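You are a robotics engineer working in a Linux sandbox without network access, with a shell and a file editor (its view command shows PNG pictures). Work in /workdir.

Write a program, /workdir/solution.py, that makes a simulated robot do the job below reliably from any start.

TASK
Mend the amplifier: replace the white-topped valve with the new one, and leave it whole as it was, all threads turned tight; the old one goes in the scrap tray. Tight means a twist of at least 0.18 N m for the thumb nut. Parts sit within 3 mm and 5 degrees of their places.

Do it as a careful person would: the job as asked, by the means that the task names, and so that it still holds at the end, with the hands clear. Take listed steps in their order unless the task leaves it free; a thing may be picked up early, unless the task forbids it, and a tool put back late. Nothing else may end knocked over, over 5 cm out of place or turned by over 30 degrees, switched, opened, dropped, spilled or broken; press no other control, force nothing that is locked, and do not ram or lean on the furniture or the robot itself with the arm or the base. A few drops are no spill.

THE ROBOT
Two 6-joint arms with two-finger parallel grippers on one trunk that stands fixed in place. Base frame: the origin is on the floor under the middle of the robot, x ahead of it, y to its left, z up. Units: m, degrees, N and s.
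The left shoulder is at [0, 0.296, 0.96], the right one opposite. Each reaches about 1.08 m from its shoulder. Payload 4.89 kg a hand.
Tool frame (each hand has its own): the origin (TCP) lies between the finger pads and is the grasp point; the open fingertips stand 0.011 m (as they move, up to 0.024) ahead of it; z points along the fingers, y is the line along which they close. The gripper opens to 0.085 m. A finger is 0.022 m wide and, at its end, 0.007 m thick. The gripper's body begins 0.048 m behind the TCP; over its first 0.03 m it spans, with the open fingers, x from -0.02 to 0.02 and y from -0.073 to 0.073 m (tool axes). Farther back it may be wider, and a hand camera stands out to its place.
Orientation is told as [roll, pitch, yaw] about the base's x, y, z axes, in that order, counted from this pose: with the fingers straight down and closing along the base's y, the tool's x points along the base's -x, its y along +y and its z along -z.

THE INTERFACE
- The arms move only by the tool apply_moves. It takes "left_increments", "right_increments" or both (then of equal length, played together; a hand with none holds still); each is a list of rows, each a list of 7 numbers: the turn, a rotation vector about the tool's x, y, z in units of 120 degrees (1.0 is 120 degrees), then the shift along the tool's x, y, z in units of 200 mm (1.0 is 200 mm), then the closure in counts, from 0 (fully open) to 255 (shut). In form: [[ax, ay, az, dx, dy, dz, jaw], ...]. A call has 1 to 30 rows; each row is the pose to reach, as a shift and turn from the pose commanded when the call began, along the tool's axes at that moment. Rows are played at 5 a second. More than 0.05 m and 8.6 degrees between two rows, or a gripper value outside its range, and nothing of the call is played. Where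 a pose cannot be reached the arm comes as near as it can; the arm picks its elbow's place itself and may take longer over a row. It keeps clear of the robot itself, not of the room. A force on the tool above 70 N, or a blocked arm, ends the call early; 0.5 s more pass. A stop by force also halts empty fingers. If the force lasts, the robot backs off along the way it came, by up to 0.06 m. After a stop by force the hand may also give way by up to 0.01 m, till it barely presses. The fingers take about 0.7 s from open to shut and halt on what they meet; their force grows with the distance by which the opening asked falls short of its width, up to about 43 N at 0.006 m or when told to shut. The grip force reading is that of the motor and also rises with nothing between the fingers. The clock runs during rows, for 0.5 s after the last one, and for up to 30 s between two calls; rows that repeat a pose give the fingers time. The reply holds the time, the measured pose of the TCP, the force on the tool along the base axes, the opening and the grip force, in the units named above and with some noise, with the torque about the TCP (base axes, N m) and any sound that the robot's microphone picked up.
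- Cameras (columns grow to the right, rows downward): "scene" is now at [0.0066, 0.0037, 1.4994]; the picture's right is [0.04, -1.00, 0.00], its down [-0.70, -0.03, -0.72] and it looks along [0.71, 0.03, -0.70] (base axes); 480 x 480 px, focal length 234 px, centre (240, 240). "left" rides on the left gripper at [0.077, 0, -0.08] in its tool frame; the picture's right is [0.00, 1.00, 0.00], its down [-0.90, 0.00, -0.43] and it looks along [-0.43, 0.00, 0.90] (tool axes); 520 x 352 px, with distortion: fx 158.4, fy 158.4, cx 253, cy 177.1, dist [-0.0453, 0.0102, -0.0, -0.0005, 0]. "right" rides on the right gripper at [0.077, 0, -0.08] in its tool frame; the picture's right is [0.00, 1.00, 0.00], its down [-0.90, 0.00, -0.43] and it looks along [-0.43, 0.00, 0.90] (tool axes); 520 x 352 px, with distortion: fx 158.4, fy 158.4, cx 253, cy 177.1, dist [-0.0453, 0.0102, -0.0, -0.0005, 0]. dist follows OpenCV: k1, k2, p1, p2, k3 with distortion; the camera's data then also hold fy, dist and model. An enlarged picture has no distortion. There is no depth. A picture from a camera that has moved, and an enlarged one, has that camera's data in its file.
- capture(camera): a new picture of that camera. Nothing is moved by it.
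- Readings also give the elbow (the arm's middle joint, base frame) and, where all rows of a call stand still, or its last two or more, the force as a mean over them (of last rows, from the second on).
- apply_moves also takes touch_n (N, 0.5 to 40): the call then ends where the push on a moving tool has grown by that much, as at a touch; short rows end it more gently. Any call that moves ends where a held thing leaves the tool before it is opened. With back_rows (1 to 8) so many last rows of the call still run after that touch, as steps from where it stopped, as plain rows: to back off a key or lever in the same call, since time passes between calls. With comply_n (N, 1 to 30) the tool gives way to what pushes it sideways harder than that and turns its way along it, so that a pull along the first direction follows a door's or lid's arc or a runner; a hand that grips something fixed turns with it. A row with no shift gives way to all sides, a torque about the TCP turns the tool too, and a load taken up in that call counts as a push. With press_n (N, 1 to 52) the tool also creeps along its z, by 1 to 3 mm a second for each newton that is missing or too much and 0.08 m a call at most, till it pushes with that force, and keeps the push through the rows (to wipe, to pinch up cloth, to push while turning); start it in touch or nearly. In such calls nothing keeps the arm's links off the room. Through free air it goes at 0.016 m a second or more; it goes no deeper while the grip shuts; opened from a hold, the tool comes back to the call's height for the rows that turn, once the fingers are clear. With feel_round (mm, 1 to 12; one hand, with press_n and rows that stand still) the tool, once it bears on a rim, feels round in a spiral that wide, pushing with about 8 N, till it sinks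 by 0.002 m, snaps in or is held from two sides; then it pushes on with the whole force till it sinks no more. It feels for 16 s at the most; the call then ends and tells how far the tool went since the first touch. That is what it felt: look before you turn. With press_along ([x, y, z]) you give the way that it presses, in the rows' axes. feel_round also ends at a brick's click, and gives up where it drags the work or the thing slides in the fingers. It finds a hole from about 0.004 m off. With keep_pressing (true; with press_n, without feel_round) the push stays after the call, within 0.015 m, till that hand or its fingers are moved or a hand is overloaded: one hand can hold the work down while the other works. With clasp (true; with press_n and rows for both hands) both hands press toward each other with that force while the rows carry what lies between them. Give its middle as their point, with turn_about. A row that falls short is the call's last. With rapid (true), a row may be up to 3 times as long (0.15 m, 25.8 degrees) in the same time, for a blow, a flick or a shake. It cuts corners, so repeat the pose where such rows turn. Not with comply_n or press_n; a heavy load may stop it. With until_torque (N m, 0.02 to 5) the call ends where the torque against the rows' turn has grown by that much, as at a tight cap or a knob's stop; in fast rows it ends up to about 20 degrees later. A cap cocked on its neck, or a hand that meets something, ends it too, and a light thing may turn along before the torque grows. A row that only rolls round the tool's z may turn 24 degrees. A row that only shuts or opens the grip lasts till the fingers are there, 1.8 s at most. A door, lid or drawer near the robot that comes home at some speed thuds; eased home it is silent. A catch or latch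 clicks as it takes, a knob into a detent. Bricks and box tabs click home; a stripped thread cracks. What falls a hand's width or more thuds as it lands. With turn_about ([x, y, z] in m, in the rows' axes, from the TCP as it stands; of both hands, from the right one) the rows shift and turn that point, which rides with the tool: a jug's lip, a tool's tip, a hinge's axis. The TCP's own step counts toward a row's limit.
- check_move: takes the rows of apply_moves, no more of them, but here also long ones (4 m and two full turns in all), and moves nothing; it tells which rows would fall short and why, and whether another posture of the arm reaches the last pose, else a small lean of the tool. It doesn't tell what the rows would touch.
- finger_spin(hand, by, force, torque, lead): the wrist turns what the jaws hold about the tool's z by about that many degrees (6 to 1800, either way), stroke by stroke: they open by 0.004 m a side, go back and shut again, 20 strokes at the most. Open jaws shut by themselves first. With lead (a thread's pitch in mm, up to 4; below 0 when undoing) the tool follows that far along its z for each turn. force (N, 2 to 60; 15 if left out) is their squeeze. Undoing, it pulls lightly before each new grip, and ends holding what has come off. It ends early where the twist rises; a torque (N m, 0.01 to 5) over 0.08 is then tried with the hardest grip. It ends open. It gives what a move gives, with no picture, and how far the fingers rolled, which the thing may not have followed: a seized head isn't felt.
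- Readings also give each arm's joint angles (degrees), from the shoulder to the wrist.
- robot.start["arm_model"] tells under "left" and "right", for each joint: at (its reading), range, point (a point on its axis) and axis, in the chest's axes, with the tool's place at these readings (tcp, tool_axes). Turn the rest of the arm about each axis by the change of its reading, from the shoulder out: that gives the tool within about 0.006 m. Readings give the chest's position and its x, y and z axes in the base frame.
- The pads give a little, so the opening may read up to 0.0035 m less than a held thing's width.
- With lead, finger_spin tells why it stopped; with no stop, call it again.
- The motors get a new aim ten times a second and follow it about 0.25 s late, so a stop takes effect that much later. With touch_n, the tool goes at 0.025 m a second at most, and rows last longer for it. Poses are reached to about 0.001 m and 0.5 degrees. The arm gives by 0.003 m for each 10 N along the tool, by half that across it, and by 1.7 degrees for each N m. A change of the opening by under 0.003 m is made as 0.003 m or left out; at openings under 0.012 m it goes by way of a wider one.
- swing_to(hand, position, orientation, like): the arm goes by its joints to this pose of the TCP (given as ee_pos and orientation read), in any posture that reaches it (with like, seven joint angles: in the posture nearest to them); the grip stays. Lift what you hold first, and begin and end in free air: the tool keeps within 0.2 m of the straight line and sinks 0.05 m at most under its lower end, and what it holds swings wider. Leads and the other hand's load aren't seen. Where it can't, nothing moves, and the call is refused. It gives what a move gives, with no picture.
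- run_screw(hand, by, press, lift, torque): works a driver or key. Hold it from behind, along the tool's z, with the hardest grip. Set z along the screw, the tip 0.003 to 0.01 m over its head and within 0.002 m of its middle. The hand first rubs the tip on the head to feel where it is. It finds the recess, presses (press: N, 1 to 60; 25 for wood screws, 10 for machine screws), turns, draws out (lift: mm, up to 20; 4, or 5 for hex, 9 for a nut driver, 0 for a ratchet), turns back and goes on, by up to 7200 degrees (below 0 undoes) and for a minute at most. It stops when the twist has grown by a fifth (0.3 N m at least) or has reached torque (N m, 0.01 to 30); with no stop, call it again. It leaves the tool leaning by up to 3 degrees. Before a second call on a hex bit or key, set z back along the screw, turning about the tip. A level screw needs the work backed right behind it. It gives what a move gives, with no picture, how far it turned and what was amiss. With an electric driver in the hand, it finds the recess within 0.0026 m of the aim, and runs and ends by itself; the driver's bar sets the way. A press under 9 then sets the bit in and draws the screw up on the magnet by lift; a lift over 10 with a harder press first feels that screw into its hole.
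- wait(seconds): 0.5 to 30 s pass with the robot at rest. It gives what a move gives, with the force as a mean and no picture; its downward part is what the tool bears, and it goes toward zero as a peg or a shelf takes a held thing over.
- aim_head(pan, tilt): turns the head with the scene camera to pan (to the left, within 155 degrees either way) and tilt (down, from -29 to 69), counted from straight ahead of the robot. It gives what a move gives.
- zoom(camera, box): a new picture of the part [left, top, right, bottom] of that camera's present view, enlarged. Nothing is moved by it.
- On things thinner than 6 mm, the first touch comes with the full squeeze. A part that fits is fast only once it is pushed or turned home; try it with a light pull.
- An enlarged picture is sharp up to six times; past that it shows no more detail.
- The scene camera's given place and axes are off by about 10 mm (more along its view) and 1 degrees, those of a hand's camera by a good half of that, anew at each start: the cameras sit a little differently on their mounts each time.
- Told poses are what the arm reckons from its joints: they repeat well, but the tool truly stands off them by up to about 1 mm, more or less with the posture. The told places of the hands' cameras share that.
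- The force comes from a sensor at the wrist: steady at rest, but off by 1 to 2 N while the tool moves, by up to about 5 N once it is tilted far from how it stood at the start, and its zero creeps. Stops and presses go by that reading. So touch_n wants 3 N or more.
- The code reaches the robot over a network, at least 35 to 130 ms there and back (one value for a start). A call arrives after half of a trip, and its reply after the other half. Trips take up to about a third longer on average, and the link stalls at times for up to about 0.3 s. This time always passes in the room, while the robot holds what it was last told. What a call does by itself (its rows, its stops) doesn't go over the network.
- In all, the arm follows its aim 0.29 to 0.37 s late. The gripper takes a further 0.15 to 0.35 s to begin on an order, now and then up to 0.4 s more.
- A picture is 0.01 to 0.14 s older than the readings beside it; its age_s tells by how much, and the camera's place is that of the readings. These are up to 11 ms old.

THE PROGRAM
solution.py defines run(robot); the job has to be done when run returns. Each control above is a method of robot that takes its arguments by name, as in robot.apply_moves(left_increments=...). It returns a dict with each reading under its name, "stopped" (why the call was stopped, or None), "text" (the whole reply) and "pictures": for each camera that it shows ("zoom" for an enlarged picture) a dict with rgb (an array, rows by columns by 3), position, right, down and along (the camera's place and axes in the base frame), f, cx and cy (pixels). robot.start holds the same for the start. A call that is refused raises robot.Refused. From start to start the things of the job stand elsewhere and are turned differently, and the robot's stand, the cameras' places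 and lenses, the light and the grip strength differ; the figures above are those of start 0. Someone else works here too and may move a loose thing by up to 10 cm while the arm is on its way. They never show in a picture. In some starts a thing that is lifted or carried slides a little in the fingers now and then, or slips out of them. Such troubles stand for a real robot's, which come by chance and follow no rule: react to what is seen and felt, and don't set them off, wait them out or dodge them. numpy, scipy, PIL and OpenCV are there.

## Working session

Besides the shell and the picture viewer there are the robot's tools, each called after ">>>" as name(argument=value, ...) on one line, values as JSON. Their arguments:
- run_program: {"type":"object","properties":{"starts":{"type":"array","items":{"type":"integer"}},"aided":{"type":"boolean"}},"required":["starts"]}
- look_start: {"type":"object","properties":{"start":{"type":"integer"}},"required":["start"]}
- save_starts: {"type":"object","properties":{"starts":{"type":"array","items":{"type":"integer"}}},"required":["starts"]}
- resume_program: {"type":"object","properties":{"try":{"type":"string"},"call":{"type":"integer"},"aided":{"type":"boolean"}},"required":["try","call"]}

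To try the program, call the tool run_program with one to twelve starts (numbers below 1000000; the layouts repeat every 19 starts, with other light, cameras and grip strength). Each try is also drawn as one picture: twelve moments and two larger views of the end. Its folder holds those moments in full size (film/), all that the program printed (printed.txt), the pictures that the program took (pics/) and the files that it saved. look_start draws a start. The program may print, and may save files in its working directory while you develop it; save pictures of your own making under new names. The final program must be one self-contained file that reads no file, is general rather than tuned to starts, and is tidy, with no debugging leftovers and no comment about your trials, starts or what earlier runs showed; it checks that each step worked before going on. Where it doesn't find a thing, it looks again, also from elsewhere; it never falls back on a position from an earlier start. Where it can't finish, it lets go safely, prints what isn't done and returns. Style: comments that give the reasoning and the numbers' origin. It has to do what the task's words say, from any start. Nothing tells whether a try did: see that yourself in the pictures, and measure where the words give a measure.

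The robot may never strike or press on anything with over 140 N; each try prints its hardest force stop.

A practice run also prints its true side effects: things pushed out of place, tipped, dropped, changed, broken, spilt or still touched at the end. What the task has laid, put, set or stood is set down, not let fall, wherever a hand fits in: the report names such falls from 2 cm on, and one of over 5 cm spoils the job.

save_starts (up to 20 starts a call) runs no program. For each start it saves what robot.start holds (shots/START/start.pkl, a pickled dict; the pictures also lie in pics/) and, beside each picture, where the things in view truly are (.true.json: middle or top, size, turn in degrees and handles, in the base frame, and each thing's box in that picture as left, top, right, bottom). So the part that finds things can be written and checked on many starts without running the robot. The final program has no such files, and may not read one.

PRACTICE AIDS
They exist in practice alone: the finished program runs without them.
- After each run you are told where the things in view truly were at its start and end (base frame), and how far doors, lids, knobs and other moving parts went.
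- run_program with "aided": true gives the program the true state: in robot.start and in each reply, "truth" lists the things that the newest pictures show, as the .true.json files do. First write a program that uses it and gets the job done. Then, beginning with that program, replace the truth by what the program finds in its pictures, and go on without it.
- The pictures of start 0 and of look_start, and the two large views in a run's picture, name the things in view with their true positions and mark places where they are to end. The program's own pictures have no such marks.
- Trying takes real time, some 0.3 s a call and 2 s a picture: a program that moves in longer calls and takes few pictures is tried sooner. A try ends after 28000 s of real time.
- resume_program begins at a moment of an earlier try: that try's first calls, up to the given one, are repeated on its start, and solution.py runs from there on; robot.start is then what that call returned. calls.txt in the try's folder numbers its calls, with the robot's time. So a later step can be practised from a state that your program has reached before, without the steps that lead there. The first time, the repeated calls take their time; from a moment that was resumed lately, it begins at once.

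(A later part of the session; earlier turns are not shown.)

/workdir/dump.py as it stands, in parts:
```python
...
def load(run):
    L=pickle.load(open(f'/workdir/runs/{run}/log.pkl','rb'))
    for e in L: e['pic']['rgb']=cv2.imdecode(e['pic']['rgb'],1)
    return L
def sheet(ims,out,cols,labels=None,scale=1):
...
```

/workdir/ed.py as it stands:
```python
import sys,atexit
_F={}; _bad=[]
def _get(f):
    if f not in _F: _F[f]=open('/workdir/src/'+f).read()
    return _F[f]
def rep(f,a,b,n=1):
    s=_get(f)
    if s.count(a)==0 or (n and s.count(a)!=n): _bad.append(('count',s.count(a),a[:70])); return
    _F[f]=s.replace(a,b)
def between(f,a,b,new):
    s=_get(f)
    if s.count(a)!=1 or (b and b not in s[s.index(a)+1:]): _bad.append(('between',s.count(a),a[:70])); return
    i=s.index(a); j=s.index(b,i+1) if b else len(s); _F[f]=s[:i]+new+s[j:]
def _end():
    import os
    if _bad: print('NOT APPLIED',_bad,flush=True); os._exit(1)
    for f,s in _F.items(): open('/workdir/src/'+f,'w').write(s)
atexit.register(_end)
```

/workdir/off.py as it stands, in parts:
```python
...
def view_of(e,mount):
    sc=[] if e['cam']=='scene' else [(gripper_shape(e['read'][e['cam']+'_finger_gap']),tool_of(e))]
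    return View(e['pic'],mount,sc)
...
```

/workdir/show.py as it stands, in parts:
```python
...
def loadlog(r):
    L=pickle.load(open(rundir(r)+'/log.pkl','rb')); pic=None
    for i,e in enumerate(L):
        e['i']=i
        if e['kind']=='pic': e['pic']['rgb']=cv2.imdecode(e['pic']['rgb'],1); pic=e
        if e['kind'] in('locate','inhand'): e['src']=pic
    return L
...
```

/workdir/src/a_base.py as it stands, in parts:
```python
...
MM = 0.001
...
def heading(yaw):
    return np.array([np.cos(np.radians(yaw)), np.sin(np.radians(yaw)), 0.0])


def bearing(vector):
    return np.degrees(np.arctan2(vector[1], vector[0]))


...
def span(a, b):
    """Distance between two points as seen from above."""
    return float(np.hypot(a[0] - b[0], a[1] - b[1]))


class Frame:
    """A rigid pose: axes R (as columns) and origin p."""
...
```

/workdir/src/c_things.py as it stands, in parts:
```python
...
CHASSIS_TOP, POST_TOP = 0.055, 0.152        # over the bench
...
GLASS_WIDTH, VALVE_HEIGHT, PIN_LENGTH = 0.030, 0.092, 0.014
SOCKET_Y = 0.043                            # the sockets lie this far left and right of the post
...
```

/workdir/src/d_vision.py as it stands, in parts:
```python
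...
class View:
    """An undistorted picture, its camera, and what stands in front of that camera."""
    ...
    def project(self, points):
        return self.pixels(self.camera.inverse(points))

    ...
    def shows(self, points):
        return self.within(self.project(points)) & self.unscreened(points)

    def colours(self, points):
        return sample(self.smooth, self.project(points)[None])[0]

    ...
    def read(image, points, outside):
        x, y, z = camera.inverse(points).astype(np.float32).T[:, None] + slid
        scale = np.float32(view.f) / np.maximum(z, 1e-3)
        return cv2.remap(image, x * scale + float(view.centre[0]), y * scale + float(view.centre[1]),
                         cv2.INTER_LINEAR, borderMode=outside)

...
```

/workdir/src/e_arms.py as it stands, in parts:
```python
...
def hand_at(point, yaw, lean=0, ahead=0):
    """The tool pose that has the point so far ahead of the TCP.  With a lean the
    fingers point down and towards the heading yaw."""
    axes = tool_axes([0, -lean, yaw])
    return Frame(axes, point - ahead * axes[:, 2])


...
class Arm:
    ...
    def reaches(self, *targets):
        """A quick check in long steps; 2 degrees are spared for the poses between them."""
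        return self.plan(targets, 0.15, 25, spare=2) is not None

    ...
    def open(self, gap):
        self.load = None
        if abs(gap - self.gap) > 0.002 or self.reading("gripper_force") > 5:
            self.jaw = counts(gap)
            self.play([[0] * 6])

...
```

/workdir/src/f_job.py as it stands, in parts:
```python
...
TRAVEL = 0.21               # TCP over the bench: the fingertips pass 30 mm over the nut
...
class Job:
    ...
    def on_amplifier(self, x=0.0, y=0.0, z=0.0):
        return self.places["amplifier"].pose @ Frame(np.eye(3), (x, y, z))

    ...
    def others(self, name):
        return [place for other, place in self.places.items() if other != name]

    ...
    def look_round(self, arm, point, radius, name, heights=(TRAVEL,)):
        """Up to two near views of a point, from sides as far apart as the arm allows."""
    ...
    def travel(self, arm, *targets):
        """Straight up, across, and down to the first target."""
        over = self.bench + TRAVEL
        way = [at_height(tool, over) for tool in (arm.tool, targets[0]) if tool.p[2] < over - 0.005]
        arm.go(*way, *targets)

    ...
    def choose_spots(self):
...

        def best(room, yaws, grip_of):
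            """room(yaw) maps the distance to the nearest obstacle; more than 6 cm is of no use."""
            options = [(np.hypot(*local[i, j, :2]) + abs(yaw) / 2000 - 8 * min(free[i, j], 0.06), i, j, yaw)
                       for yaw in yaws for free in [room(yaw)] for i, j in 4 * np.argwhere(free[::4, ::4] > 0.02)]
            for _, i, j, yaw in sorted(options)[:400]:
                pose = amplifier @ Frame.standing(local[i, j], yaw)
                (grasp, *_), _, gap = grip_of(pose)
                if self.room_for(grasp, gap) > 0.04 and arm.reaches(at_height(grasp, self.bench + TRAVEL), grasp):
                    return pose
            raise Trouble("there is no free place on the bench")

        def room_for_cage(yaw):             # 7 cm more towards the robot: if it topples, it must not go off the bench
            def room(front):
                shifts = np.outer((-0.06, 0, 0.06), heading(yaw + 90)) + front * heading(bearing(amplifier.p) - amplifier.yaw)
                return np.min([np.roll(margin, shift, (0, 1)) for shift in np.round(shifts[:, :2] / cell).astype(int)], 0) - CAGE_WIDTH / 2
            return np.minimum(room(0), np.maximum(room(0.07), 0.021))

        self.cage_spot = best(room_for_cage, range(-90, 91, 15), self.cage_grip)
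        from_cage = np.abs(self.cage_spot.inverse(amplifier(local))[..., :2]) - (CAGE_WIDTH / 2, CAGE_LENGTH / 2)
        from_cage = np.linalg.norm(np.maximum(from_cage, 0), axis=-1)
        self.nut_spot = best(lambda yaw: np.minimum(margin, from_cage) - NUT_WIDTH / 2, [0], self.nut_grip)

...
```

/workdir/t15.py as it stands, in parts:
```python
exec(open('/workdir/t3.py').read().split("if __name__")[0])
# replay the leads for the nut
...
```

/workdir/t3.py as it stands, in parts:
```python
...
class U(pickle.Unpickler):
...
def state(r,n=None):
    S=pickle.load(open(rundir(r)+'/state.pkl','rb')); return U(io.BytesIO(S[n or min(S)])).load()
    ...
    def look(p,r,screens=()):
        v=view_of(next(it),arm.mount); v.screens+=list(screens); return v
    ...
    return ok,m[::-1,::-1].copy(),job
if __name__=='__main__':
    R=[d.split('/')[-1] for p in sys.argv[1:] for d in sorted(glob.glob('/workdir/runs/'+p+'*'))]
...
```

```bash
cd /workdir && cat > p1.py <<'E'
from ed import *
between('f_job.py','    def look_round(','    def look_over_bench','''    def look_round(self, arm, point, radius, name, heights=(TRAVEL,)):
        """Up to two near views of a point, from sides as far apart as the arm allows.  A far point takes a lean."""
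        views = []
        for yaw in bearing(point - arm.pivots[0]) + np.array([40, -40, 0, 80, -80]):
            tools = [hand_at(np.r_[point[:2], self.bench + z] - back * heading(yaw), yaw, lean)
                     for back, lean in ((0, 0), (0.08, 25)) for z in heights]
            tool = len(views) < 2 and next(filter(arm.reaches, tools), None)
            if tool:
                self.travel(arm, tool)
                view = arm.look(point, radius, self.others(name))
                views += [view] if view.shows(point[None])[0] else []
        return views

''')
E
python3 p1.py; python3 build.py; cat > t16.py <<'E'
exec(open('/workdir/t3.py').read().split("if __name__")[0])
job=state('048_start118'); arm=job.top_hand
print(arm.pivots[0])
for lean,back in((0,0),(15,0),(30,0),(25,.08)):
    for z in (.03,.09,.21,.26,.29):
        r=max([r for r in np.arange(.6,1.2,.01) if arm.reaches(hand_at(np.r_[arm.pivots[0][:2]+(r-back)*heading(-10)[:2],.85+z],-10,lean))],default=0)
        print(lean,z,round(r,2),end=' | ')
    print()
for d in sorted(glob.glob('/workdir/runs/04[48]*')):
    try: job=state(d)
    except Exception: continue
    print(d[-12:],[round(span(getattr(job,n).p,job.top_hand.pivots[0]),2) for n in('cage_spot','nut_spot') if hasattr(job,n)],end='; ')
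E
python3 t16.py
```

```text
1838 lines
unused [] []
[0.0601 0.4202 0.9599]
0 0.03 0.89 | 0 0.09 0.87 | 0 0.21 0.83 | 0 0.26 0.8 | 0 0.29 0.78 | 
15 0.03 0.95 | 15 0.09 0.94 | 15 0.21 0.9 | 15 0.26 0.88 | 15 0.29 0.86 | 
30 0.03 1.01 | 30 0.09 1.0 | 30 0.21 0.97 | 30 0.26 0.95 | 30 0.29 0.94 | 
25 0.03 1.07 | 25 0.09 1.06 | 25 0.21 1.03 | 25 0.26 1.01 | 25 0.29 0.99 | 
/044_start39 [0.6, 0.5]; /044_start40 [0.64, 0.57]; /044_start41 [0.64, 0.57]; /044_start42 []; /044_start43 []; /044_start44 [0.7, 0.6]; /044_start45 [0.69, 0.6]; /044_start46 [0.7, 0.63]; /044_start47 [0.66, 0.58]; /044_start48 [0.65, 0.57]; /044_start49 [0.75, 0.67]; /044_start57 [0.68, 0.6]; 048_start107 [0.43, 0.36]; 048_start108 [0.53, 0.44]; 048_start109 [0.66, 0.56]; 048_start110 [0.71, 0.62]; 048_start111 [0.72, 0.63]; 048_start112 [0.67, 0.57]; 048_start113 [0.45, 0.36]; 048_start114 [0.69, 0.6]; 048_start115 [0.6, 0.5]; 048_start116 [0.65, 0.55]; 048_start117 [0.66, 0.58]; 048_start118 [0.83, 0.8]; 
```

```bash
cd /workdir && cat > p1.py <<'E'
from ed import *
rep('f_job.py','''            options = [(np.hypot(*local[i, j, :2]) + abs(yaw) / 2000 - 8 * min(free[i, j], 0.06), i, j, yaw)
''','''            options = [(cost[i, j] + abs(yaw) / 2000 - 8 * min(free[i, j], 0.06), i, j, yaw)
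''')
rep('f_job.py','''        def best(room, yaws, grip_of):''','''        # An upright hand reaches 0.83 m from its shoulder, and a waiting thing may be pushed 0.1 m further.
        beyond = np.linalg.norm((amplifier(local) - arm.pivots[0])[..., :2], axis=-1) - 0.73
        cost = np.linalg.norm(local, axis=-1) + 6 * np.maximum(beyond, 0)

        def best(room, yaws, grip_of):''')
E
python3 p1.py; python3 build.py; python3 t3.py 048_start11 047_start80 046_start80 044_start42 044_start49 045_start61| cut -c1-150
```

```text
1842 lines
unused [] []
048_start110 True right [('[140 -280]', 0), ('[40 -220]', 0)]
048_start111 True right [('[-20 -280]', -15), ('[-100 -200]', 0)]
048_start112 True right [('[80 -280]', 0), ('[-20 -220]', 0)]
048_start113 True right [('[-60 -320]', -15), ('[-100 -180]', 0)]
048_start114 True right [('[-0 -280]', 0), ('[-80 -220]', 0)]
048_start115 True right [('[60 -300]', 0), ('[-40 -220]', 0)]
048_start116 True right [('[20 -320]', -15), ('[-60 -240]', 0)]
048_start117 True right [('[180 -260]', 15), ('[60 -220]', 0)]
048_start118 True left [('[-40 -200]', 30), ('[-120 80]', 0)]
047_start80 True left [('[-40 -200]', 30), ('[-120 20]', 0)]
046_start80 True left [('[-40 -200]', 30), ('[-120 20]', 0)]
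044_start42 True left [('[-40 -200]', 30), ('[-120 40]', 0)]
044_start49 True right [('[120 -260]', 15), ('[20 -220]', 0)]
045_start61 True left [('[-40 -200]', 30), ('[-120 20]', 0)]
```

View /workdir/v/a.png

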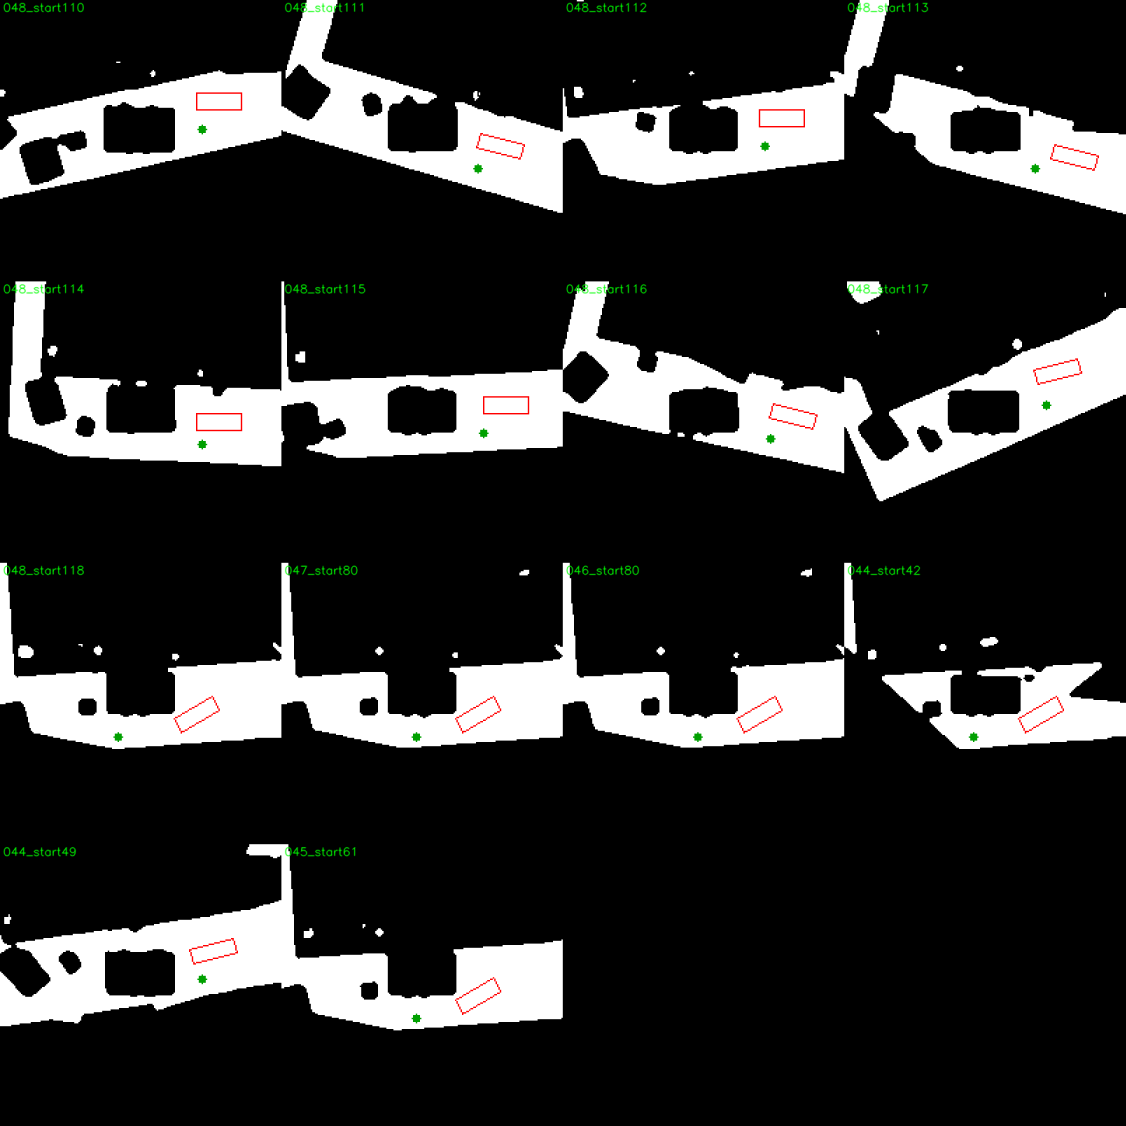

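```bash
cd /workdir && sed -i 's/+ 6 \* np.maximum(beyond, 0)/+ 2 * np.maximum(beyond, 0)/' src/f_job.py && python3 build.py; python3 t3.py 048_start118 047_start80 044_start42 045_start61| cut -c1-150
```

```text
1842 lines
unused [] []
048_start118 True left [('[20 -260]', 15), ('[-80 -220]', 0)]
047_start80 True left [('[40 -280]', 15), ('[-80 -220]', 0)]
044_start42 True left [('[-40 -200]', 30), ('[-120 40]', 0)]
045_start61 True left [('[20 -280]', 0), ('[-80 -220]', 0)]
```

```bash
cd /workdir && awk 'length>120{print FILENAME":"FNR": "$0}' src/*.py; python3 -m pyflakes solution.py 2>&1 | head
```

```text
src/b_shapes.py:132:         enter[rounded], leave[rounded] = np.maximum(enter[rounded], (b - root) / a), np.minimum(leave[rounded], (b + root) / a)
src/c_things.py:85:         shape.paint(RED, np.linspace(-55, 55, 6), [47 * side, 50 * side], [18]).paint(RED, [64.5 * side], [-30, 0, 30], [18])
src/d_vision.py:80:         near, glare = cv2.dilate(self.brass(), np.ones((5, 5), np.uint8)), self.smooth[..., :2].min(-1) > 0.9 * self.smooth.max()
src/d_vision.py:220:         leads.sort(key=lambda lead: span(lead[0].pose.p, lead[-1].pose.p) / (12 * shape.grain) - sum(m.score for m in lead))
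src/d_vision.py:228:         fits += [finish(top @ Frame(turn(rock), (0, 0, 0)) @ top.inverse @ best) for rock in 0.14 * np.r_[np.eye(3), -np.eye(3)]]
src/f_job.py:192:         return min(shape.distance(pose.inverse(points)) - radius for shape, pose in self.others(name) for points, radius in parts)
src/f_job.py:196:         return self.room_for(grasp, gap, name) >= room and arm.reaches(at_height(above, self.bench + TRAVEL), above, grasp)
src/f_job.py:244:         between = [Frame(first.R if span(point, first.p) < span(point, last.p) else last.R, np.r_[point[:2], first.p[2]]) for point in via]
src/f_job.py:279:         self.ensure_calibrated(self.top_hand, [(0, 0, 0.27, 0), (-70, 0, 0.25, 0), (90, 0, 0.24, 0), (0, 0.12, 0.22, 35)])
src/f_job.py:350:             colours, shown = sample(view.smooth, view.project(points)), view.shows(points.reshape(-1, 3)).reshape(near.shape)
src/f_job.py:356:                 bleached = colours[..., 0] > 0.85 * np.percentile(view.smooth[..., 0], 99.9)    # red clips in a lamp's pool
src/f_job.py:388:                 shifts = np.outer((-0.06, 0, 0.06), heading(yaw + 90)) + front * heading(bearing(amplifier.p) - amplifier.yaw)
src/f_job.py:389:                 return np.min([np.roll(margin, shift, (0, 1)) for shift in np.round(shifts[:, :2] / cell).astype(int)], 0) - CAGE_WIDTH / 2
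src/f_job.py:484:         return self.caged and not any(self.can_grasp(arm, "nut", grasp, NUT_OPEN, room=0.003) for grasp in self.nut_grip(pose).tools)
src/f_job.py:512:             tools = [tool for tool in tools if self.can_grasp(arm, "nut", self.nut_grip(tool @ held).tools[0], NUT_OPEN)] or tools
src/f_job.py:542:             votes = cv2.GaussianBlur(votes, (0, 0), 2) - cv2.GaussianBlur(np.maximum(votes, 0), (0, 0), 8)    # small patches
src/f_job.py:555:                        for tilt in (0, 25, 50, 70, 90, 110, 130, 155, 180) for way in range(0, 360, 20 if tilt % 180 else 360)]
src/f_job.py:557:             found = resolve(views, shape, guesses, 0.02, self.bench, Frame(TOOL_DOWN, 2 * KNURL_MIDDLE), [view.only_brass() for view in views])
src/f_job.py:646:         ways = [(0, 0), (0, 0.035), (0, -0.035)] if face[2] > 0 else [(30, 0), (0, 0)]  # off the middle if a valve is near
src/f_job.py:654:             both = [tool for tool in both if lean < 30 or tool.R[:, 0] @ pose.R[:, 2] > -0.7]      # not from the rim's side
src/f_job.py:698:                 poses = [pose for pose in poses if is_free(pose) and self.can_grasp(arm, "cage", pose @ held.inverse, arm.opening)]
src/f_job.py:723:             for y, z in ((0.145, CAGE_CARRY), (0.225, CAGE_GRIP + 0.07)):   # its end is 9 mm past the valve, 23 past the chassis
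src/f_job.py:733:         """It is where the bench has changed or, on the amplifier, under where it was last.  Two near views tell how it lies."""
src/f_job.py:743:                 ends = found.pose, found.pose @ Frame.standing((0, 0, 0), 180)      # alike: take it to have turned the less
src/f_job.py:747:                 level = np.linalg.norm(turn_of(error.R)) < 0.07 and np.linalg.norm(error(shape.middle) - shape.middle) < 0.006
src/f_job.py:767:         found = best_of([shape.resting(np.r_[point[:2], self.bench + level], yaw, *tilt) for level, yaw, tilt in ways], 0.07)
src/f_job.py:827:         return Grip([hand_at(point, pose.yaw - self.side * skew, VALVE_LEAN, PINCH) for skew in skews], GLASS_WIDTH, gap)
src/f_job.py:857:             rise = max(0.016 * cosine + (VALVE_GRIP - PIN_LENGTH) * sine, VALVE_GRIP * sine)    # on its base or its pins
src/f_job.py:858:             point = tray.p + (VALVE_GRIP - VALVE_HEIGHT / 2) * cosine * heading(tray.yaw + skew) + (TRAY_FLOOR + rise) * UP
src/f_job.py:862:         ways = [(slope, end + skew) for slope in (3, 15, 27, 90) for skew in (0, 10, -10, 20, -20, 30, -30) for end in (180, 0)]
src/f_job.py:866:                 between = hand_at(np.r_[(arm.tool.p + aim.p)[:2] / 2, self.bench + 0.2], orientation_of(arm.tool)[2], slope / 3)
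src/f_job.py:867:                 way = [at_height(arm.tool, self.bench + 0.19), between, at_height(aim, self.bench + 0.17), aim.moved(0.04 * UP)]
src/f_job.py:927:             if arm.load and arm.tool.R[2, 2] > -0.75:       # leaning far, it might meet something with its wrist, unfelt
python3.13: No module named pyflakes
```

```bash
cd /workdir && cat > t17.py <<'E'
exec(open('/workdir/t3.py').read().split("if __name__")[0])
for d in sorted(glob.glob('/workdir/runs/04[4-8]*')):
    try: L=loadlog(d); S=pickle.load(open(d+'/state.pkl','rb'))
    except Exception: continue
    n=[int(e['text'].split()[1]) for e in L if e['kind']=='note' and e['text'].endswith('fit_new_valve')]
    x=next((x for x in L if x['kind']=='pic' and x['tag']=='scrap_old_valve'),None)
    if not n or not x: continue
    job=state(d,n[0]); v=view_of(x,job.valve_hand.mount)
    cap = np.mgrid[-7:8:7, -7:8:7, 81:82].reshape(3, -1).T * MM + (0, 0, CHASSIS_TOP - PIN_LENGTH)
    print([int(np.median(v.colours(job.on_amplifier(y=s*SOCKET_Y)(cap)))) for s in(-1,1)],end=' ')
E
python3 t17.py
```

```text
[71, 148] [67, 148] [58, 144] [61, 153] [64, 157] [63, 116] [66, 158] [71, 138] [83, 134] [90, 118] [72, 131] [75, 141] [75, 119] [77, 193] [65, 169] [62, 231] [67, 160] [73, 168] [85, 190] [67, 162] [68, 122] [103, 169] [63, 161] [60, 188] [72, 147] [67, 165] [88, 115] [85, 159] [61, 100] [61, 124] [67, 161] [102, 114] [85, 144] [83, 109] [100, 129] [90, 203] [63, 133] [58, 222] 
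```

```bash
cd /workdir && cat > t17.py <<'E'
exec(open('/workdir/t3.py').read().split("if __name__")[0])
R=[]
for d in sorted(glob.glob('/workdir/runs/04[1-8]*')):
    try: L=loadlog(d); S=pickle.load(open(d+'/state.pkl','rb'))
    except Exception: continue
    n=[int(e['text'].split()[1]) for e in L if e['kind']=='note' and e['text'].endswith('fit_new_valve')]
    x=next((x for x in L if x['kind']=='pic' and x['tag']=='scrap_old_valve'),None)
    if not n or not x: continue
    try: job=state(d,n[0])
    except Exception: continue
    R.append((d[-12:],view_of(x,job.valve_hand.mount),job.on_amplifier()))
pickle.dump([(n,dict(vars(v),screens=[],told=(v.told.R,v.told.p)),A.R,A.p) for n,v,A in R],open('v/caps.pkl','wb'))
cap = np.mgrid[-7:8:7, -7:8:7, 81:82].reshape(3, -1).T * MM + (0, 0, CHASSIS_TOP - PIN_LENGTH)
def val(v,A): return [int(np.median(v.colours(A(cap+(0,s*SOCKET_Y,0))))) for s in(-1,1)]
R.sort(key=lambda r:np.divide(*val(*r[1:])[::-1]))
ims=[]
for n,v,A in R[:6]+R[-2:]:
    im=v.rgb.astype(np.uint8).copy()
    for s in(-1,1):
        for x,y in v.project(A(cap+(0,s*SOCKET_Y,0))): cv2.circle(im,(int(x),int(y)),1,(0,255,0),-1)
    ims.append(im)
sheet(ims,'/workdir/v/a.png',4,[f'{r[0]} {val(*r[1:])}' for r in R[:6]+R[-2:]],0.9)
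E
python3 t17.py
```

```text
(no output)
```

View /workdir/v/a.png

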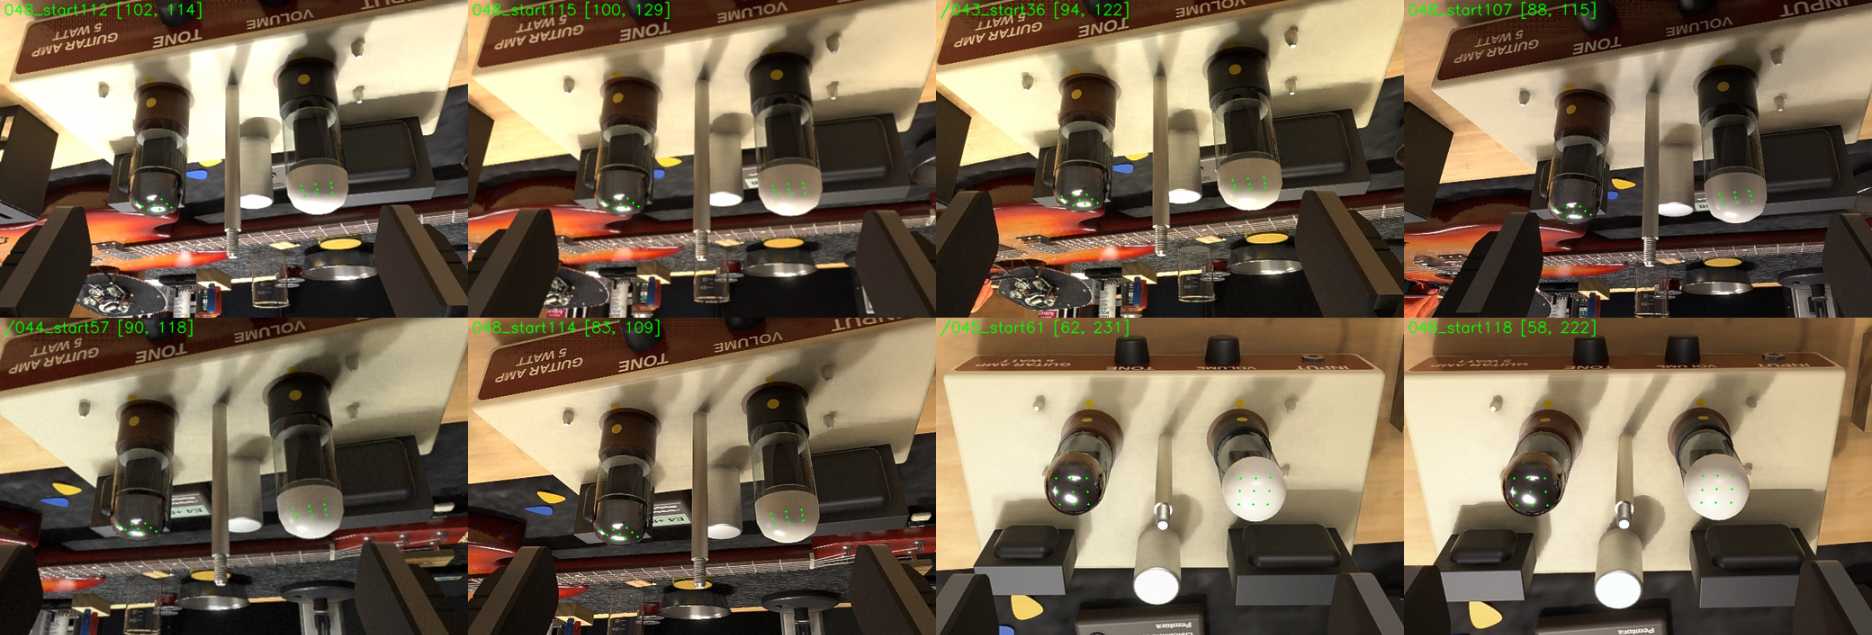

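```bash
cd /workdir && cat > t18.py <<'E'
exec(open('/workdir/t3.py').read().split("if __name__")[0])
R=pickle.load(open('v/caps.pkl','rb'))
cap = np.mgrid[-8:9:4, -8:9:4, 80:81].reshape(3, -1).T * MM + (0, 0, CHASSIS_TOP - PIN_LENGTH)
out=[]
for n,d,Rr,p in R:
    v=View.__new__(View); v.__dict__.update(d); v.told=Frame(*d['told']); A=Frame(Rr,p)
    a=[np.percentile(v.colours(A(cap+(0,s*SOCKET_Y,0))),20) for s in(-1,1)]; out.append(round(float(a[1]/a[0]),1))
print(sorted(out))
E
python3 t18.py
```

```text
[1.6, 1.7, 1.7, 1.7, 1.8, 2.0, 2.0, 2.0, 2.0, 2.0, 2.0, 2.1, 2.1, 2.2, 2.2, 2.3, 2.3, 2.3, 2.4, 2.4, 2.5, 2.5, 2.5, 2.6, 2.6, 2.6, 2.7, 2.7, 2.8, 2.8, 2.8, 2.8, 2.9, 2.9, 3.0, 3.1, 3.1, 3.1, 3.1, 3.1, 3.2, 3.2, 3.3, 3.3, 3.4, 3.4, 3.5, 3.5, 3.7, 4.6, 4.7]
```

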